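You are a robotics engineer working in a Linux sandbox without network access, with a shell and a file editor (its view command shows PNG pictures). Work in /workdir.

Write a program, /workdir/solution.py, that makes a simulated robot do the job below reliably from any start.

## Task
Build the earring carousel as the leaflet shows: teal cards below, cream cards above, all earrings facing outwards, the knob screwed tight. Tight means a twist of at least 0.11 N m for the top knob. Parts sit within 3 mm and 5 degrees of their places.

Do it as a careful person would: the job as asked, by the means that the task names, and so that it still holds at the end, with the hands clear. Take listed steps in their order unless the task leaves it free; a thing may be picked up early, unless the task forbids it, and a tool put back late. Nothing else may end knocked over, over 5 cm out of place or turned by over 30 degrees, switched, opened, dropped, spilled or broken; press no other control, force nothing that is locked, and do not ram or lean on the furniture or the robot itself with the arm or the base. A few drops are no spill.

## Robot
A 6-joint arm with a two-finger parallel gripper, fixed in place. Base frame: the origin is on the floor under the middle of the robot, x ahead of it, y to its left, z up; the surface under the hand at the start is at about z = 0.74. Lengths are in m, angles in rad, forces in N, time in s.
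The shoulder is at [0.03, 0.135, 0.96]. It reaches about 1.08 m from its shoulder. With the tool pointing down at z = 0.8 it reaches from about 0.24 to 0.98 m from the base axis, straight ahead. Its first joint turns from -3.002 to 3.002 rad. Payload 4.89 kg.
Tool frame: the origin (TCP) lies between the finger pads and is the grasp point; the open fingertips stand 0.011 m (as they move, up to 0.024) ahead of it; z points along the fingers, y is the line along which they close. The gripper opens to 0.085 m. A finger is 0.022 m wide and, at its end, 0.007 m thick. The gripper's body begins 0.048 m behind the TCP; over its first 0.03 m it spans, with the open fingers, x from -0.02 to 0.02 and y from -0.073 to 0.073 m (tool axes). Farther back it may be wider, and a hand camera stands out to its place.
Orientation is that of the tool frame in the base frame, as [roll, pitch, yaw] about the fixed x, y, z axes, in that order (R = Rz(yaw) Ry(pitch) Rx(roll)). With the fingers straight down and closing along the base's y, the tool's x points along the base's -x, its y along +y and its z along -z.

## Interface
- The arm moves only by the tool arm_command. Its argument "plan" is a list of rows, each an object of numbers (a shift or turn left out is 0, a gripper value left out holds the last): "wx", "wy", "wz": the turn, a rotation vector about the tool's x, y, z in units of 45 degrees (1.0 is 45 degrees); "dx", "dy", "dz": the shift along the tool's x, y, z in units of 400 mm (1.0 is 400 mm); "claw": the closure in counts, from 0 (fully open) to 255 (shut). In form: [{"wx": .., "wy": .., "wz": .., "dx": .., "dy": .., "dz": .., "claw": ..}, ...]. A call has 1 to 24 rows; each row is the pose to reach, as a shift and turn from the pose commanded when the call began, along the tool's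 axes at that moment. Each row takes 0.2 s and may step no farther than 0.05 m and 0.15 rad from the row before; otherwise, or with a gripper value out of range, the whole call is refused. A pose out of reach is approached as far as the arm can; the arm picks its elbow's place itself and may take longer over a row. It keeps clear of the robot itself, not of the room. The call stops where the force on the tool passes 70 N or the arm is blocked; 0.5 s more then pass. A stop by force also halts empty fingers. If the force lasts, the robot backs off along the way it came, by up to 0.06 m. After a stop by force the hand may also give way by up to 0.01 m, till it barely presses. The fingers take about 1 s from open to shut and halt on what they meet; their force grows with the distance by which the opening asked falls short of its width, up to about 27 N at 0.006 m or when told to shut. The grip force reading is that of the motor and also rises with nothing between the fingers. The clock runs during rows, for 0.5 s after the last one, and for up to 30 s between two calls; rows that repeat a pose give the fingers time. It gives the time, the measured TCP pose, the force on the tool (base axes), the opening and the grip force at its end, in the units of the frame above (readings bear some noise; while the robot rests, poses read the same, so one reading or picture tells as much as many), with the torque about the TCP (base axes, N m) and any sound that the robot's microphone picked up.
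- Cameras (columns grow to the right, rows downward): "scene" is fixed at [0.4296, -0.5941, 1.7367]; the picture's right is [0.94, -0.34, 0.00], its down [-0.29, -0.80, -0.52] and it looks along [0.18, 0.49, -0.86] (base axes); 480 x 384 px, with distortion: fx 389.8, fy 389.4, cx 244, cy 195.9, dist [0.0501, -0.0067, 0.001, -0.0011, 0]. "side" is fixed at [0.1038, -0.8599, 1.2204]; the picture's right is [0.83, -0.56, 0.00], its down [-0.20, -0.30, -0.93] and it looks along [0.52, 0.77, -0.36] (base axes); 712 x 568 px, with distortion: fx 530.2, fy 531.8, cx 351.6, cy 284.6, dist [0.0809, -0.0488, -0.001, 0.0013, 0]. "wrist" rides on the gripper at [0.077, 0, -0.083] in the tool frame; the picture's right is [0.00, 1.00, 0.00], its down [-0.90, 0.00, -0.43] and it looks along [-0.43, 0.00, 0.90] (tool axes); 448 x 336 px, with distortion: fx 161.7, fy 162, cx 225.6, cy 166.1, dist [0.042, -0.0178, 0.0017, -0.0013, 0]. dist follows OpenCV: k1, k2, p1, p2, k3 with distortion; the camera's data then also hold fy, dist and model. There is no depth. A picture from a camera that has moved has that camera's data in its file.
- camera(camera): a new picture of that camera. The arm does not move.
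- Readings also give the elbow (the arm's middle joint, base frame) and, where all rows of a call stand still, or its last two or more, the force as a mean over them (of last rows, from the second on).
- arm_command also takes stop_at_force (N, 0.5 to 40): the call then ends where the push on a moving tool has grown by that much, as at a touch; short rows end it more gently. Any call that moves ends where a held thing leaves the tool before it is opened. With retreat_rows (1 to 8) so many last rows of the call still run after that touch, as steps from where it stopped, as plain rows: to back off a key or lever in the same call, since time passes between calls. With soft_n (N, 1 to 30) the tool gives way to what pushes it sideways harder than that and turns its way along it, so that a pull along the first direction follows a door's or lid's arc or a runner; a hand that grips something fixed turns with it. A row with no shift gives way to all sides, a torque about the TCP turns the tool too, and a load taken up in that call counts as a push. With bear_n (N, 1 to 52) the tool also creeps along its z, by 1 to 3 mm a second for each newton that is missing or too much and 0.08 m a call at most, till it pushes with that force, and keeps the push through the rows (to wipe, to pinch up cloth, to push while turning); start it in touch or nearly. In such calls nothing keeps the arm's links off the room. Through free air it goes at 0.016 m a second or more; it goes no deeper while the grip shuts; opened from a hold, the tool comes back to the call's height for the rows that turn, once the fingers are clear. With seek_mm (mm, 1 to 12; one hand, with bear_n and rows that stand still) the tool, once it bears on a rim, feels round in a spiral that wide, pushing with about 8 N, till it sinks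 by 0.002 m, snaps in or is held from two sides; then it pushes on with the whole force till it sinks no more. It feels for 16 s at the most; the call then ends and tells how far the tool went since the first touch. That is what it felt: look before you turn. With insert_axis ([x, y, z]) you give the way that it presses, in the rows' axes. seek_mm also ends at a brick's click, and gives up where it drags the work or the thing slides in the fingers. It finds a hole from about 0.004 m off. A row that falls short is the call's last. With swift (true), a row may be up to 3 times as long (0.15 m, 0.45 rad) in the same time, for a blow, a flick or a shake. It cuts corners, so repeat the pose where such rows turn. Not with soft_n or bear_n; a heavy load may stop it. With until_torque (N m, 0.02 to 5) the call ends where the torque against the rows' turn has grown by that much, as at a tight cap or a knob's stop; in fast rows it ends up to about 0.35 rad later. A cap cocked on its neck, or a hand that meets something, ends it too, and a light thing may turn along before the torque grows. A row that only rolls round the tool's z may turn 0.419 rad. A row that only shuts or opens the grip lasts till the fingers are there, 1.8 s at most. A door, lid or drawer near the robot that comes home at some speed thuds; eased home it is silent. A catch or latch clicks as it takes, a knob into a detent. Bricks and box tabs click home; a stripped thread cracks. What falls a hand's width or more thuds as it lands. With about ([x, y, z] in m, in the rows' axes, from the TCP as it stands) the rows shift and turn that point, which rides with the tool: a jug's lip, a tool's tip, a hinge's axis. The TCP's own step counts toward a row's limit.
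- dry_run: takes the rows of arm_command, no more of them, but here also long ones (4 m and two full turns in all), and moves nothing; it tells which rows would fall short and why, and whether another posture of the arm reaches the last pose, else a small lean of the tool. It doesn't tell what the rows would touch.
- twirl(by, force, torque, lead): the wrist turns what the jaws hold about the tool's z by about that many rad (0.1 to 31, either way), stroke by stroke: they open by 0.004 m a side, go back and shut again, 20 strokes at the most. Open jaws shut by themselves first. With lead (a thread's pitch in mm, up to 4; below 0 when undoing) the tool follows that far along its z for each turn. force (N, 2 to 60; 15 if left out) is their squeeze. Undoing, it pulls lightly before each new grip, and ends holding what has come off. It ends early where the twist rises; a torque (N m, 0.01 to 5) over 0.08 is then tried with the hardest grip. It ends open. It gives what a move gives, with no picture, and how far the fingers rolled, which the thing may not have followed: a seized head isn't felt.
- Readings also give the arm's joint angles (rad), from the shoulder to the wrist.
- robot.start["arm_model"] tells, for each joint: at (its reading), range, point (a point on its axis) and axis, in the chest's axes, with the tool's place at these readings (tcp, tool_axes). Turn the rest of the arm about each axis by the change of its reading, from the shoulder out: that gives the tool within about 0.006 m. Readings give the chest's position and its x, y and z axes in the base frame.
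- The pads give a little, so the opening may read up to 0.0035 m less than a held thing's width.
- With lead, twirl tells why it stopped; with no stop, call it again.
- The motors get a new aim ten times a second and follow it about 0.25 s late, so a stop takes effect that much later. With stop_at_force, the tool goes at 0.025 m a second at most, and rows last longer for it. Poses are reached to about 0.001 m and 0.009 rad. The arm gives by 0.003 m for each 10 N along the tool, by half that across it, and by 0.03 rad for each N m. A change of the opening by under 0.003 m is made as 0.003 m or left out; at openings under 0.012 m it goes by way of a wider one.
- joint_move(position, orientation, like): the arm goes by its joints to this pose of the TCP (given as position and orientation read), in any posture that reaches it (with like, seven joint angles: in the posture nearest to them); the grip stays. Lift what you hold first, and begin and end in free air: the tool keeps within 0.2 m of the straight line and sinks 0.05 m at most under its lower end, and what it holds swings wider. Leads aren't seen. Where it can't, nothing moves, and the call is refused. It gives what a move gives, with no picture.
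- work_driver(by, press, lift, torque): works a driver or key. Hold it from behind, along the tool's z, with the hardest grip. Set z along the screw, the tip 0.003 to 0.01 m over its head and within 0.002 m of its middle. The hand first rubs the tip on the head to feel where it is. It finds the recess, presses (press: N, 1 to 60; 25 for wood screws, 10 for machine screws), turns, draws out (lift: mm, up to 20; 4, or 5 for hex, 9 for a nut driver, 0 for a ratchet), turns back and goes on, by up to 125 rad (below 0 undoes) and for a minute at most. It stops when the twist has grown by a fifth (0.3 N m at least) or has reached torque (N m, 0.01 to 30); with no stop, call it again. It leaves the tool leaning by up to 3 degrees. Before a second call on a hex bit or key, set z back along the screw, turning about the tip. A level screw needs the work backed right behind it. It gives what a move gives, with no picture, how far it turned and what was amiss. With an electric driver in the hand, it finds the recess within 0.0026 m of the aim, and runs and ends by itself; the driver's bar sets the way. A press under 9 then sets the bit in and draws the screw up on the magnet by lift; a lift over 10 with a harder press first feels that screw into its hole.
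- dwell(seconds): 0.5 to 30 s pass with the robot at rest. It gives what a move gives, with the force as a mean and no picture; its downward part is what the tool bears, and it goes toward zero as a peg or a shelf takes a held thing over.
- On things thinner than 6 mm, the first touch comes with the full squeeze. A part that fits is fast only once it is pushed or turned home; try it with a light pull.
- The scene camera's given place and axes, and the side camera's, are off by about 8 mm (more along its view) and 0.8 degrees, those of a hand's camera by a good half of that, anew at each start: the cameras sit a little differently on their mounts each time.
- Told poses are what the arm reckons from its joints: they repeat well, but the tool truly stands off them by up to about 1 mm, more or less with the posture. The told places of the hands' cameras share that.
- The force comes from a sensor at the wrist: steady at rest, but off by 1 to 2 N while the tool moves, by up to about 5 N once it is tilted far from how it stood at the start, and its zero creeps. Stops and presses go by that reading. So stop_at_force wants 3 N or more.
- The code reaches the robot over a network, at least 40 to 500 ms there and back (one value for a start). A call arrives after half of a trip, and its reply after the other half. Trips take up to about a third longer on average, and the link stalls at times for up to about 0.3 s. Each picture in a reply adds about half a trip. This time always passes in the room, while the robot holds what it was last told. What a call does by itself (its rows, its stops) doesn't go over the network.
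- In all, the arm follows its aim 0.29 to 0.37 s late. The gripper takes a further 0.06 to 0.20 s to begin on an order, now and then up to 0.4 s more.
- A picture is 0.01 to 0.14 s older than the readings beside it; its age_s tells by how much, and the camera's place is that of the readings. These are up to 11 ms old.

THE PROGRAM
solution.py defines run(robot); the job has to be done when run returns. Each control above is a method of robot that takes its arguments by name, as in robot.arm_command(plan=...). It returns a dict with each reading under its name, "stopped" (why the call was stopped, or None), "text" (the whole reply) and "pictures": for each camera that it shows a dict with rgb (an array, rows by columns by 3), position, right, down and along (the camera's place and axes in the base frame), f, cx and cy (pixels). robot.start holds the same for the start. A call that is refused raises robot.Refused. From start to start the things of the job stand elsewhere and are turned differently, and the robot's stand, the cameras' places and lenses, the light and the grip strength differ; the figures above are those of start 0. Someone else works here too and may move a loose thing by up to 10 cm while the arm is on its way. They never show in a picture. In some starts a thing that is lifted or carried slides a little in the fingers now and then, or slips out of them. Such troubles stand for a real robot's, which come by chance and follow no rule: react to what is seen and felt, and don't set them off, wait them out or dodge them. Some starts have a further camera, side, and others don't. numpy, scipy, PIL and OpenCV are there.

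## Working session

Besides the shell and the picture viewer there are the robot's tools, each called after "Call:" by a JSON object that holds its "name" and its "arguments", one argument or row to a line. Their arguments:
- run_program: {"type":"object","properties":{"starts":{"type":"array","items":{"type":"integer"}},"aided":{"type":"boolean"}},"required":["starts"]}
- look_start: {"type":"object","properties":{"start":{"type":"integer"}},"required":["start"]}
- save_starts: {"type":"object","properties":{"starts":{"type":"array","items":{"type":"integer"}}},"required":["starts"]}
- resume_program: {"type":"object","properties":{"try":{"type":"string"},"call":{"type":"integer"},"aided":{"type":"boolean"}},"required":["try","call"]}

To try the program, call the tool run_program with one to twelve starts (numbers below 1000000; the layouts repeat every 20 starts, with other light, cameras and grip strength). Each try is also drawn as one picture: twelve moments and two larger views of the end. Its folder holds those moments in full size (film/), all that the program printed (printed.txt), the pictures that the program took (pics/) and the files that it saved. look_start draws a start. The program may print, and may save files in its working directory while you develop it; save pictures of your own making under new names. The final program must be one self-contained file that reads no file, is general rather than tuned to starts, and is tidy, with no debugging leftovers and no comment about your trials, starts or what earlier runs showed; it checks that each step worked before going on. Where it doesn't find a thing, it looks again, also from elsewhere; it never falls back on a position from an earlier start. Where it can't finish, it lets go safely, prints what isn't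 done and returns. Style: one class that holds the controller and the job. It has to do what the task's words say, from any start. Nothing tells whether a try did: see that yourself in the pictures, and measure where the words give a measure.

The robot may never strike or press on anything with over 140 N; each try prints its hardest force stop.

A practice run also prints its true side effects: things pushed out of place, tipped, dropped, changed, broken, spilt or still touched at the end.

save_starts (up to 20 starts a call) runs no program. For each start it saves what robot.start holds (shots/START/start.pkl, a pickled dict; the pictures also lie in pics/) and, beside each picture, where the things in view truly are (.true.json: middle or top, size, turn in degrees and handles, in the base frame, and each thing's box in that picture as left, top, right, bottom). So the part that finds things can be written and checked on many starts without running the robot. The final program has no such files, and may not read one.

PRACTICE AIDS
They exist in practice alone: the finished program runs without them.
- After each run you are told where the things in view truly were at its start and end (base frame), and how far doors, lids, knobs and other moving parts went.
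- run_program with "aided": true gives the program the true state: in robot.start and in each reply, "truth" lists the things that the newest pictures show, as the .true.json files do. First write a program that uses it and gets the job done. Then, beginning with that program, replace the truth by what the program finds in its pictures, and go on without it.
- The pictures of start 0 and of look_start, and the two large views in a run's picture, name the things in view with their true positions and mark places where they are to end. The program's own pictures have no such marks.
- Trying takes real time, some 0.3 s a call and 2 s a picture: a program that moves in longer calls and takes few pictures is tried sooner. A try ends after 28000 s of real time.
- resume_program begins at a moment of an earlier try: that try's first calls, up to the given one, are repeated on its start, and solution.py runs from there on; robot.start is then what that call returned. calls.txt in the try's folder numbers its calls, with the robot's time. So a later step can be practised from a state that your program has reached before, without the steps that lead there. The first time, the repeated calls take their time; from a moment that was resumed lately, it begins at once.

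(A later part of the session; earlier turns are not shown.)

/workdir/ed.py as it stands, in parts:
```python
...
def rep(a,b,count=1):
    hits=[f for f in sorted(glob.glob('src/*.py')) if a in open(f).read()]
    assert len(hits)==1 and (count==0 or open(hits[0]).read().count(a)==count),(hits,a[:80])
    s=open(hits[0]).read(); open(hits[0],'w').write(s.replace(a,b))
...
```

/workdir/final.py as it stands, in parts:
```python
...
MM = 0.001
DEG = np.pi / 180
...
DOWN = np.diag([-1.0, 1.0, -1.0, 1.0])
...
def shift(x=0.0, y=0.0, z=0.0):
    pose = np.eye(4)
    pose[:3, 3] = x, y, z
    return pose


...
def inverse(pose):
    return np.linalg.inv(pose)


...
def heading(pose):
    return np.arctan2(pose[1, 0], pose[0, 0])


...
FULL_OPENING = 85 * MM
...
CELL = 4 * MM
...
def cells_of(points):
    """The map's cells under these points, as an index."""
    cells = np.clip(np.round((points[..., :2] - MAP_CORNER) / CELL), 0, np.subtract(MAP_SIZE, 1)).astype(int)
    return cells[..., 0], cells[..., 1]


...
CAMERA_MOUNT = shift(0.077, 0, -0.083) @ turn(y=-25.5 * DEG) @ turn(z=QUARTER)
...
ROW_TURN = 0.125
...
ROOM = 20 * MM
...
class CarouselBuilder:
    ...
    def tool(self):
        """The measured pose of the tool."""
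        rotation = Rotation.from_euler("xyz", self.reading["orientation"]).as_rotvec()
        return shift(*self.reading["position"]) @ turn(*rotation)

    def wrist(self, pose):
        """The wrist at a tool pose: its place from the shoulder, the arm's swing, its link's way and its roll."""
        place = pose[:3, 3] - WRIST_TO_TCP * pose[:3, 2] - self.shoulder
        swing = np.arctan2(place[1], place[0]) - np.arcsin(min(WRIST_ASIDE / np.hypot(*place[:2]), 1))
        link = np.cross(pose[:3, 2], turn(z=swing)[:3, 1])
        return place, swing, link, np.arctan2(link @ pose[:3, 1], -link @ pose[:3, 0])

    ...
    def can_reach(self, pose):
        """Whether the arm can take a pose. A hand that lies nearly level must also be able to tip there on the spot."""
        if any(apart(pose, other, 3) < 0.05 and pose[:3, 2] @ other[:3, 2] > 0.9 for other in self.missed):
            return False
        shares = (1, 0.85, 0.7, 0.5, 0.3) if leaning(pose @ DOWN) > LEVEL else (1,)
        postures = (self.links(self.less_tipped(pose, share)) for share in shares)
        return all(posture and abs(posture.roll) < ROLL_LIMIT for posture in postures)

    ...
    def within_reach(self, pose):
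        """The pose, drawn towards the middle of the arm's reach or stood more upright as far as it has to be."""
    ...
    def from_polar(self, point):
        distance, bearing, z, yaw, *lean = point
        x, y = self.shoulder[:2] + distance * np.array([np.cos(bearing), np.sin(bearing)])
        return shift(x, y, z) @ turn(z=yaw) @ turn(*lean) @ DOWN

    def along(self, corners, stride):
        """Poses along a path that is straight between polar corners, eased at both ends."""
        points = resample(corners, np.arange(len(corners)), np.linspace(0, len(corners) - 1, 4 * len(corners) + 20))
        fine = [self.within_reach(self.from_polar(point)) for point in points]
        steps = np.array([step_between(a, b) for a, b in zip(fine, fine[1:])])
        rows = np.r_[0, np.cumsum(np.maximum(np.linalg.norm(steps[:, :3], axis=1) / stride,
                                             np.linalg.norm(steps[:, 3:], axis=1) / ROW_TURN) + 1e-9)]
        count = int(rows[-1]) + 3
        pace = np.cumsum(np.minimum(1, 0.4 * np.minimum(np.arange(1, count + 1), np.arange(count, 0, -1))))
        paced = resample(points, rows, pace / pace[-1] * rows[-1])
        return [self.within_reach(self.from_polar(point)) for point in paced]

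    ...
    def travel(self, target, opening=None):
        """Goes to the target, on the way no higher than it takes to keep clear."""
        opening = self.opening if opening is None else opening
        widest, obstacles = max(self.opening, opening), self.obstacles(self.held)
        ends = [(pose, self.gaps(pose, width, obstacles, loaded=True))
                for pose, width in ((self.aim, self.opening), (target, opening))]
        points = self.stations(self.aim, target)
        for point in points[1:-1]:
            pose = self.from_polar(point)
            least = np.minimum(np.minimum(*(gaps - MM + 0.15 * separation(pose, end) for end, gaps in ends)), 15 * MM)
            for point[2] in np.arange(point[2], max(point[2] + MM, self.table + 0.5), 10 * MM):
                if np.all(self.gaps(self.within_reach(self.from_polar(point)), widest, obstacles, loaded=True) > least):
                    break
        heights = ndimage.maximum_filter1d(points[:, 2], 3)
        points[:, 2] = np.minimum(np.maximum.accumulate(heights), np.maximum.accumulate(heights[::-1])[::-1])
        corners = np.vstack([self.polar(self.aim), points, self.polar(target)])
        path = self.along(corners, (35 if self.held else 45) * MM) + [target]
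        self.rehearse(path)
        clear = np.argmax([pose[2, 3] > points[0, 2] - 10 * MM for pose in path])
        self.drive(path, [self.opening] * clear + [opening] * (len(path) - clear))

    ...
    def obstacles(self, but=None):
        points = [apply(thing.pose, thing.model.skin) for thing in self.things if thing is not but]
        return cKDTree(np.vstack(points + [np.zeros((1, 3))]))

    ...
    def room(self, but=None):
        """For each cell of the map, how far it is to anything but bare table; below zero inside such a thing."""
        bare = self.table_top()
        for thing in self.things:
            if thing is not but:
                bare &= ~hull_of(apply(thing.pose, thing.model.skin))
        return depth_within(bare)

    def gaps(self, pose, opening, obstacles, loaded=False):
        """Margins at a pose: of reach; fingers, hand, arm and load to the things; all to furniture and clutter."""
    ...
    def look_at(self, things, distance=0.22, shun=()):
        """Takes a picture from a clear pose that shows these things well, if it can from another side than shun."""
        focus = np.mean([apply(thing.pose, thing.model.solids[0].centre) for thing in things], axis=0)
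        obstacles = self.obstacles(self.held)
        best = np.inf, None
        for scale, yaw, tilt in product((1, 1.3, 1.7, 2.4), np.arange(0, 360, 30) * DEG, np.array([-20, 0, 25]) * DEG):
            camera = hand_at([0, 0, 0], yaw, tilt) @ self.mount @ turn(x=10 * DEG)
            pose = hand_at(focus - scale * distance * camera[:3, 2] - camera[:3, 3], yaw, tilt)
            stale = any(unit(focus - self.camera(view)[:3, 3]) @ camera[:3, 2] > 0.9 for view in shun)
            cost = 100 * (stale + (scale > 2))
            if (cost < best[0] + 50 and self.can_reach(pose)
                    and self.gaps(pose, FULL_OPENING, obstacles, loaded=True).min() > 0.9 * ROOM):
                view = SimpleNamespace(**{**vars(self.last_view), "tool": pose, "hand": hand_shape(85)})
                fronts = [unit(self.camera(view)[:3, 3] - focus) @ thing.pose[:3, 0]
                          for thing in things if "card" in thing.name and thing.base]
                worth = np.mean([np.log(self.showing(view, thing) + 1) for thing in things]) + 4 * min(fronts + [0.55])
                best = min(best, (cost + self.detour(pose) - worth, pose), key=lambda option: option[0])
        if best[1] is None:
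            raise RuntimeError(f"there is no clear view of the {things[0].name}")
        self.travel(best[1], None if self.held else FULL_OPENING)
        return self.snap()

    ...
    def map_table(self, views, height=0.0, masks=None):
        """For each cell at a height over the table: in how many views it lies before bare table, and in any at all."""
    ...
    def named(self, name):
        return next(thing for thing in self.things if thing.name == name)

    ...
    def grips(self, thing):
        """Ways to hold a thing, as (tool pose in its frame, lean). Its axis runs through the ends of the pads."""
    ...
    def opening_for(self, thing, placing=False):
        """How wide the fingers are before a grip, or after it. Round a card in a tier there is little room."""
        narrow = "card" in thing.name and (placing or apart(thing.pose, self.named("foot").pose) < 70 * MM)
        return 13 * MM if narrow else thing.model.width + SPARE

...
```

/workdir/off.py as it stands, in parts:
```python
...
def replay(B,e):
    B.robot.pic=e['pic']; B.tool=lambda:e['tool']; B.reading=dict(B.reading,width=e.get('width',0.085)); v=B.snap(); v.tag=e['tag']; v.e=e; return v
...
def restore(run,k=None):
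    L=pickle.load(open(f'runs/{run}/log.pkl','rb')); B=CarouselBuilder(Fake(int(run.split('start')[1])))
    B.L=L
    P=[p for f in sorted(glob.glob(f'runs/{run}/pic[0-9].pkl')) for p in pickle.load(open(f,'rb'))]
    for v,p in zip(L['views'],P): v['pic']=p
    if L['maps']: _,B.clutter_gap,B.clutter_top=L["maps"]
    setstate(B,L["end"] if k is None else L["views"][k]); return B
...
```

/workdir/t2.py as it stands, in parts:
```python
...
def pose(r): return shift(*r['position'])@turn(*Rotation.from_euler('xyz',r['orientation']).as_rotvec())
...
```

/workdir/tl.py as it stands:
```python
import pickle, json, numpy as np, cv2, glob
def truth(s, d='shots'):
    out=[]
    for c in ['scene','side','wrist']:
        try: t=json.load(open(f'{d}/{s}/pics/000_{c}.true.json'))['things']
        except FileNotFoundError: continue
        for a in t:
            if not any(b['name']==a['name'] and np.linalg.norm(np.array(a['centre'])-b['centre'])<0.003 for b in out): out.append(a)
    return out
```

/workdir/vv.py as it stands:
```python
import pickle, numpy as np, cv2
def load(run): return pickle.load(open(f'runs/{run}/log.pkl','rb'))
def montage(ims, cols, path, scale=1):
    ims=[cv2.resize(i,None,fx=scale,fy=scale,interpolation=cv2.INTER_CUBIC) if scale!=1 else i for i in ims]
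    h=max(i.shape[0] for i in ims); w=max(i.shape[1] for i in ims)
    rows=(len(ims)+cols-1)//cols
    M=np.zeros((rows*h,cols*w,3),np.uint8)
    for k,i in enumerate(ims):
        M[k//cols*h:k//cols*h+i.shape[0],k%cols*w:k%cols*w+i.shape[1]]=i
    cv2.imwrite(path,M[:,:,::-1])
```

```bash
cd /workdir; cat > t61.py <<'E'
from off import *
B=restore('072_start7313',53); e=B.L['views'][53]; B.reading=dict(B.reading)
B.aim=e['tool']; B.opening=FULL_OPENING
def drive(path,ops):
    ob=B.obstacles()
    for p,o in list(zip(path,ops))[:6]: print(p[:3,3]*1e3,round(o*1e3),[round(B.gaps(p,w,ob)[1]*1e3) for w in (.085,.068,.051)])
B.drive=drive; B.rehearse=lambda p:None
B.travel(B.L['views'][54]['tool'],0.0508)
print('--- ring')
B=restore('072_start50426',22)
print([(t.name,(t.pose[:3,3]*1e3).round()) for t in B.things[:8]])
r=B.named('ring'); r.pose=shift(.783,-.208,B.table); r.lost=False; B.held=None
ob=B.obstacles(r); print('clutter gap',B.clutter_gap[cells_of(r.pose[:3,3])],'top',B.clutter_top[cells_of(r.pose[:3,3])],CELL)
R=[]
for g,t in B.grips(r):
    p=r.pose@g
    if B.can_reach(p):
        G=B.gaps(p,B.opening_for(r),ob); R.append((min(G[:-1].min(),G[-1]+.03),round(np.degrees(heading(p@DOWN))),round(t/DEG),G[1:]*1e3))
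for x in sorted(R,key=lambda x:-x[0])[:10]: print(x[1:])
c=cells_of(r.pose[:3,3]); m=(B.clutter_gap<0).astype(np.uint8)*120+(B.room(r)<0)*80
m[c]=255; a,b=int(c[0]),int(c[1]); cv2.imwrite('v/a.png',cv2.resize(m[a-60:a+90,b-80:b+80].astype(np.uint8),None,fx=4,fy=4,interpolation=0))
E
python3 t61.py
```

```text
[ 641.66 -122.78  939.41] 51 [20, 19, 10]
[ 645.85 -136.46  967.31] 51 [20, 15, 9]
[ 655.75 -175.63  968.71] 51 [20, 20, 20]
[ 661.46 -206.    948.58] 51 [20, 20, 20]
[ 666.51 -246.1   948.1 ] 51 [20, 20, 20]
[ 668.89 -286.47  948.1 ] 51 [20, 20, 20]
--- ring
[('foot', array([ 585., -197.,  740.])), ('small tier', array([ 618., -365.,  740.])), ('large tier', array([ 585., -197.,  766.])), ('rack', array([740.,  13., 740.])), ('rack', array([ 729., -431.,  740.])), ('ring', array([ 585., -197.,  756.])), ('spacer', array([665., -51., 740.])), ('knob', array([ 432., -296.,  740.]))]
clutter gap 0.008 top 1.0601288 0.004
(90, -15, array([ 20.  ,  20.  ,  11.75,  20.  ,  10.46, -24.  ]))
(-90, 15, array([ 20.  ,  17.79,  11.75,  20.  ,  10.46, -24.  ]))
(-90, 48, array([ 20.  ,   1.27,  11.96,  20.  ,   9.7 , -24.  ]))
(-113, 48, array([ 18.82,   0.96,  20.  ,  20.  ,   9.7 , -28.  ]))
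(-113, 40, array([ 20.  ,   1.23,  20.  ,  20.  ,   9.95, -30.46]))
(90, -40, array([ 20.  ,   1.32,  -1.38,  19.61,   9.95, -24.  ]))
(-90, 40, array([ 20.  ,   1.9 ,  -1.38,  20.  ,   9.95, -24.  ]))
(45, 48, array([ 20.  ,   1.54,  -2.4 ,  20.  ,   9.7 , -24.  ]))
(68, 48, array([ 20.  ,   0.68,  19.43,  20.  ,   9.7 , -34.18]))
(-113, 30, array([ 20.  ,   1.07,  20.  ,  20.  ,  10.21, -34.18]))
```

View /workdir/v/a.png

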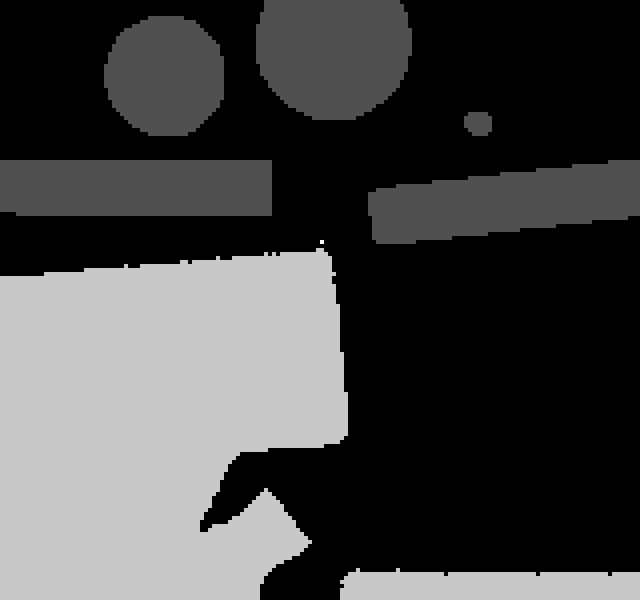

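```bash
cd /workdir; cat > e12.py <<'E'
exec(open('ed.py').read())
rep('''        rows = np.r_[0, np.cumsum(np.maximum(np.linalg.norm(steps[:, :3], axis=1) / stride,
                                             np.linalg.norm(steps[:, 3:], axis=1) / ROW_TURN) + 1e-9)]
''','''        runs, turns = np.linalg.norm(steps[:, :3], axis=1), np.linalg.norm(steps[:, 3:], axis=1)
        # The arm lags and so cuts corners: it is given time where the path's slope changes.
        bends = np.abs(np.diff(np.diff(points[:, 2]) / (runs + MM), prepend=0))
        rows = np.r_[0, np.cumsum(np.maximum(runs / stride, turns / ROW_TURN) + 1.5 * bends + 1e-9)]
''')
rep('''        widest, obstacles = max(self.opening, opening), self.obstacles(self.held)
        ends = [(pose, self.gaps(pose, width, obstacles, loaded=True))
                for pose, width in ((self.aim, self.opening), (target, opening))]
''','''        obstacles = self.obstacles(self.held)
        widths = np.linspace(self.opening, opening, int(abs(opening - self.opening) / (30 * MM) + 1.9))
        ends = [(pose, self.gaps(pose, width, obstacles, loaded=True))
                for pose, width in ((self.aim, self.opening), (target, opening))]
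''')
rep('''                if np.all(self.gaps(self.within_reach(self.from_polar(point)), widest, obstacles, loaded=True) > least):
                    break
''','''                pose = self.within_reach(self.from_polar(point))
                if all(np.all(self.gaps(pose, width, obstacles, loaded=True) > least) for width in widths):
                    break
''')
rep('''            if (cost < best[0] + 50 and self.can_reach(pose)
                    and self.gaps(pose, FULL_OPENING, obstacles, loaded=True).min() > 0.9 * ROOM):
''','''            gaps = (self.gaps(pose, width, obstacles, loaded=True).min() for width in (FULL_OPENING, 20 * MM))
            if cost < best[0] + 50 and self.can_reach(pose) and all(gap > 0.9 * ROOM for gap in gaps):
''')
E
python3 e12.py; python3 t61.py | head -7; grep -n -E "^MAP_|^CELL|def onto_map|def depth_within|def cells_of|def bare_table|def pinhole" -A9 src/b_vision.py | grep -v '^[0-9]*-$' | cut -c1-150 | head -90; grep -n clutter src/*.py | cut -c1-170; cat runs/071_start50426/pics/199_wrist.json
```

```text
[ 637.3  -109.7   936.37] 85 [20, 20, 17]
[ 637.3  -109.7   939.51] 85 [20, 20, 17]
[ 637.51 -110.3   965.29] 51 [20, 20, 20]
[ 641.31 -121.67  975.89] 51 [20, 20, 20]
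[ 646.61 -139.1   977.48] 51 [20, 20, 19]
[ 654.83 -171.43  977.59] 51 [20, 20, 20]
--- ring
44:def pinhole(picture):
45-    """The picture without its lens distortion."""
46-    lens = np.array([[picture["f"], 0, picture["cx"]], [0, picture.get("fy", picture["f"]), picture["cy"]], [0, 0, 1]])
47-    rgb = np.asarray(picture["rgb"], np.float32)
48-    maps = cv2.initUndistortRectifyMap(lens, np.array(picture.get("dist", np.zeros(5)), float), None, lens,
49-                                       rgb.shape[1::-1], cv2.CV_32FC1)
50-    valid = (maps[0] >= 0) & (maps[0] <= rgb.shape[1] - 1) & (maps[1] >= 0) & (maps[1] <= rgb.shape[0] - 1)
51-    return SimpleNamespace(rgb=cv2.remap(rgb, *maps, cv2.INTER_LANCZOS4, borderMode=cv2.BORDER_REPLICATE),
52-                           focal=lens.diagonal()[:2], centre=lens[:2, 2], valid=valid)
--
297:def bare_table(rgb, usable):
298-    """The pixels that show the bare table."""
299-    def alike(change, darkest):
300-        bright = change.mean(axis=-1)
301-        return ((change @ [1, 0, -1] < 0.11) & (np.abs(change @ [1, -2, 1]) < 0.16) & (change @ [1, 0, -1] > -0.3)
302-                & (bright > darkest) & (bright < 0.3))
304-    smooth, regions, _, tones = even_regions(rgb, usable)
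305-    usual = np.log(TABLE_COLOUR + 12)
306-    core = np.isin(regions, [k for k in tones if alike(tones[k] - usual, -0.55)])
--
316:CELL = 4 * MM
317:MAP_CORNER = np.array([-0.3, -1.3])
318:MAP_SIZE = (425, 650)
319:MAP_POINTS = MAP_CORNER + CELL * np.stack(np.indices(MAP_SIZE), axis=-1)
322:def cells_of(points):
323-    """The map's cells under these points, as an index."""
324-    cells = np.clip(np.round((points[..., :2] - MAP_CORNER) / CELL), 0, np.subtract(MAP_SIZE, 1)).astype(int)
325-    return cells[..., 0], cells[..., 1]
328:def onto_map(view, camera, mask, height):
329-    """A mask of a picture, cast onto the level plane at a height."""
330-    lens = np.array([[view.focal[0], 0, view.centre[0]], [0, view.focal[1], view.centre[1]], [0, 0, 1]])
331-    plane = np.array([[0, CELL, MAP_CORNER[0]], [CELL, 0, MAP_CORNER[1]], [0, 0, height], [0, 0, 1]])
332-    return cv2.warpPerspective(mask.astype(np.float32), lens @ inverse(camera)[:3] @ plane, MAP_SIZE[::-1],
333-                               flags=cv2.INTER_LINEAR | cv2.WARP_INVERSE_MAP) > 0.5
336-def hull_of(points):
337-    """The cells of the map that lie within the convex hull of points."""
--
342:def depth_within(mask):
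343-    """How far inside a map's mask each cell lies; below zero outside."""
344-    return CELL * (ndimage.distance_transform_edt(mask) - ndimage.distance_transform_edt(~mask))
347-def cheapest_path(cost, start, end):
348-    """A smooth path between two points over a map of costs."""
349-    cost, points = cost[::2, ::2], MAP_POINTS[::2, ::2].reshape(-1, 2)
350-    nodes = np.arange(cost.size).reshape(cost.shape)
351-    steps = [step for step in product(range(-2, 3), repeat=2) if np.gcd(*step) == 1]
src/c_arm.py:59:        self.clutter_gap = np.zeros(MAP_SIZE)
src/c_arm.py:60:        self.clutter_top = np.full(MAP_SIZE, TABLE_HEIGHT + TALLEST)
src/c_arm.py:284:        """The cells of the map that lie on the table and under no clutter."""
src/c_arm.py:286:        return (self.clutter_gap > 0) & (self.beyond_edge(MAP_POINTS) < 0) & (sideways < self.edge_length / 2)
src/c_arm.py:297:        """Margins at a pose: of reach; fingers, hand, arm and load to the things; all to furniture and clutter."""
src/c_arm.py:314:        def to_clutter(points, radius=0.0):
src/c_arm.py:316:            return np.maximum(self.clutter_gap[cells], points[:, 2] - self.clutter_top[cells]).min() - radius
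src/c_arm.py:321:                                 *(min(to(whole), to(arm, LINK_RADIUS)) for to in (to_furniture, to_clutter))])
src/d_see.py:227:    def map_clutter(self, views):
src/d_see.py:243:        self.clutter_top = ndimage.maximum_filter(top, 2 * int((ROOM + LINK_RADIUS / 2) / CELL) + 1)
src/d_see.py:244:        self.clutter_gap = -depth_within(unknown)
src/d_see.py:284:        self.map_clutter(views)
src/d_see.py:293:        self.map_clutter(views)
src/d_see.py:340:            foreign |= ((self.clutter_gap < 0) & (self.clutter_top > height))[cells_at(height)]
{"position": [0.7911, -0.1038, 0.8672], "right": [0.9978, -0.0666, 0.0008], "down": [-0.0513, -0.7606, 0.6472], "along": [-0.0424, -0.6458, -0.7624], "f": 161.7, "cx": 225.6, "cy": 166.1, "fy": 162.0, "dist": [0.042, -0.0178, 0.0017, -0.0013, 0], "model": "radial", "age_s": 0.039}
```

```bash
cd /workdir; cat > t62.py <<'E'
from off import *
import json
from PIL import Image
B=restore('072_start50426',22); things=B.things; B.things=[]; B.held=None
def load(p):
    j=json.load(open(p[:-3]+'json')); cam=np.eye(4); cam[:3,:3]=Rotation.from_matrix(np.c_[j['right'],j['down'],j['along']]).as_matrix(); cam[:3,3]=j['position']
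    j['rgb']=np.array(Image.open(p).convert('RGB'))
    return replay(B,dict(pic=j,tool=cam@inverse(CAMERA_MOUNT),tag=p[-13:-10]))
V=[load(p) for p in sorted(glob.glob('runs/071_start50426/pics/*wrist.png'))[1:]]
pickle.dump((V,things),open('/tmp/V.pkl','wb'))
print([(v.tag,round(v.tool[2,3],2)) for v in V])
sweep=[v for v in V if v.tool[2,3]>1.1]; close=[v for v in V if int(v.tag) in(179,189,193,209,212,223,226)]
out=[]
for views in sweep, sweep+close:
    t=time.time(); standing=B.clutter_gap<0; Ls=[]
    for h in np.arange(0,0.34,0.01):
        standing=standing&(B.map_table(views,h)[0]==0); Ls.append(standing)
    Ls=np.array(Ls); print(time.time()-t)
    row=[]
    for y in -0.21,-0.25,-0.35:
        a,b=cells_of(np.array([.783,y])); im=(Ls[::-1,a-20:a+70,b]*200).astype(np.uint8); im[-1,16:25]=100; im[:,0]=255
        row.append(cv2.resize(im,None,fx=4,fy=10,interpolation=0))
    out.append(np.hstack(row))
cv2.imwrite('v/a.png',np.vstack(out))
E
python3 t62.py; sed -n 297,314p src/b_vision.py
```

```text
[('003', np.float64(1.15)), ('007', np.float64(1.15)), ('011', np.float64(1.15)), ('015', np.float64(1.15)), ('019', np.float64(1.15)), ('023', np.float64(1.15)), ('029', np.float64(1.15)), ('033', np.float64(1.15)), ('037', np.float64(0.9)), ('041', np.float64(0.9)), ('045', np.float64(0.9)), ('049', np.float64(0.94)), ('053', np.float64(0.94)), ('057', np.float64(0.91)), ('060', np.float64(0.81)), ('066', np.float64(0.92)), ('070', np.float64(0.86)), ('073', np.float64(0.91)), ('077', np.float64(0.81)), ('083', np.float64(0.81)), ('091', np.float64(0.92)), ('095', np.float64(0.97)), ('099', np.float64(0.97)), ('102', np.float64(1.09)), ('106', np.float64(1.15)), ('109', np.float64(1.15)), ('113', np.float64(1.15)), ('116', np.float64(1.15)), ('119', np.float64(1.15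)), ('123', np.float64(1.15)), ('126', np.float64(1.15)), ('129', np.float64(1.15)), ('133', np.float64(1.15)), ('137', np.float64(0.87)), ('147', np.float64(0.92)), ('151', np.float64(0.92)), ('154', np.float64(0.92)), ('158', np.float64(0.91)), ('161', np.float64(0.91)), ('164', np.float64(0.91)), ('176', np.float64(0.92)), ('179', np.float64(0.92)), ('189', np.float64(0.92)), ('193', np.float64(0.86)), ('196', np.float64(0.91)), ('199', np.float64(0.81)), ('209', np.float64(0.92)), ('212', np.float64(0.86)), ('223', np.float64(0.92)), ('226', np.float64(0.92))]
6.779759883880615
8.859823226928711
def bare_table(rgb, usable):
    """The pixels that show the bare table."""
    def alike(change, darkest):
        bright = change.mean(axis=-1)
        return ((change @ [1, 0, -1] < 0.11) & (np.abs(change @ [1, -2, 1]) < 0.16) & (change @ [1, 0, -1] > -0.3)
                & (bright > darkest) & (bright < 0.3))

    smooth, regions, _, tones = even_regions(rgb, usable)
    usual = np.log(TABLE_COLOUR + 12)
    core = np.isin(regions, [k for k in tones if alike(tones[k] - usual, -0.55)])
    weight = cv2.GaussianBlur(core.astype(np.float32), (0, 0), 5)[..., None]
    nearby = (cv2.GaussianBlur(smooth * core[..., None], (0, 0), 5) + 1e-3 * usual) / (weight + 1e-3)
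    sharp = cv2.GaussianBlur(np.log(np.maximum(rgb, 0) + 12), (0, 0), 0.8)
    table = ndimage.binary_opening(usable & alike(sharp - nearby, -0.42))
    return ndimage.binary_propagation(core & table, mask=table)


# ------------------------------------------------------------------------------------------------ maps of the table
```

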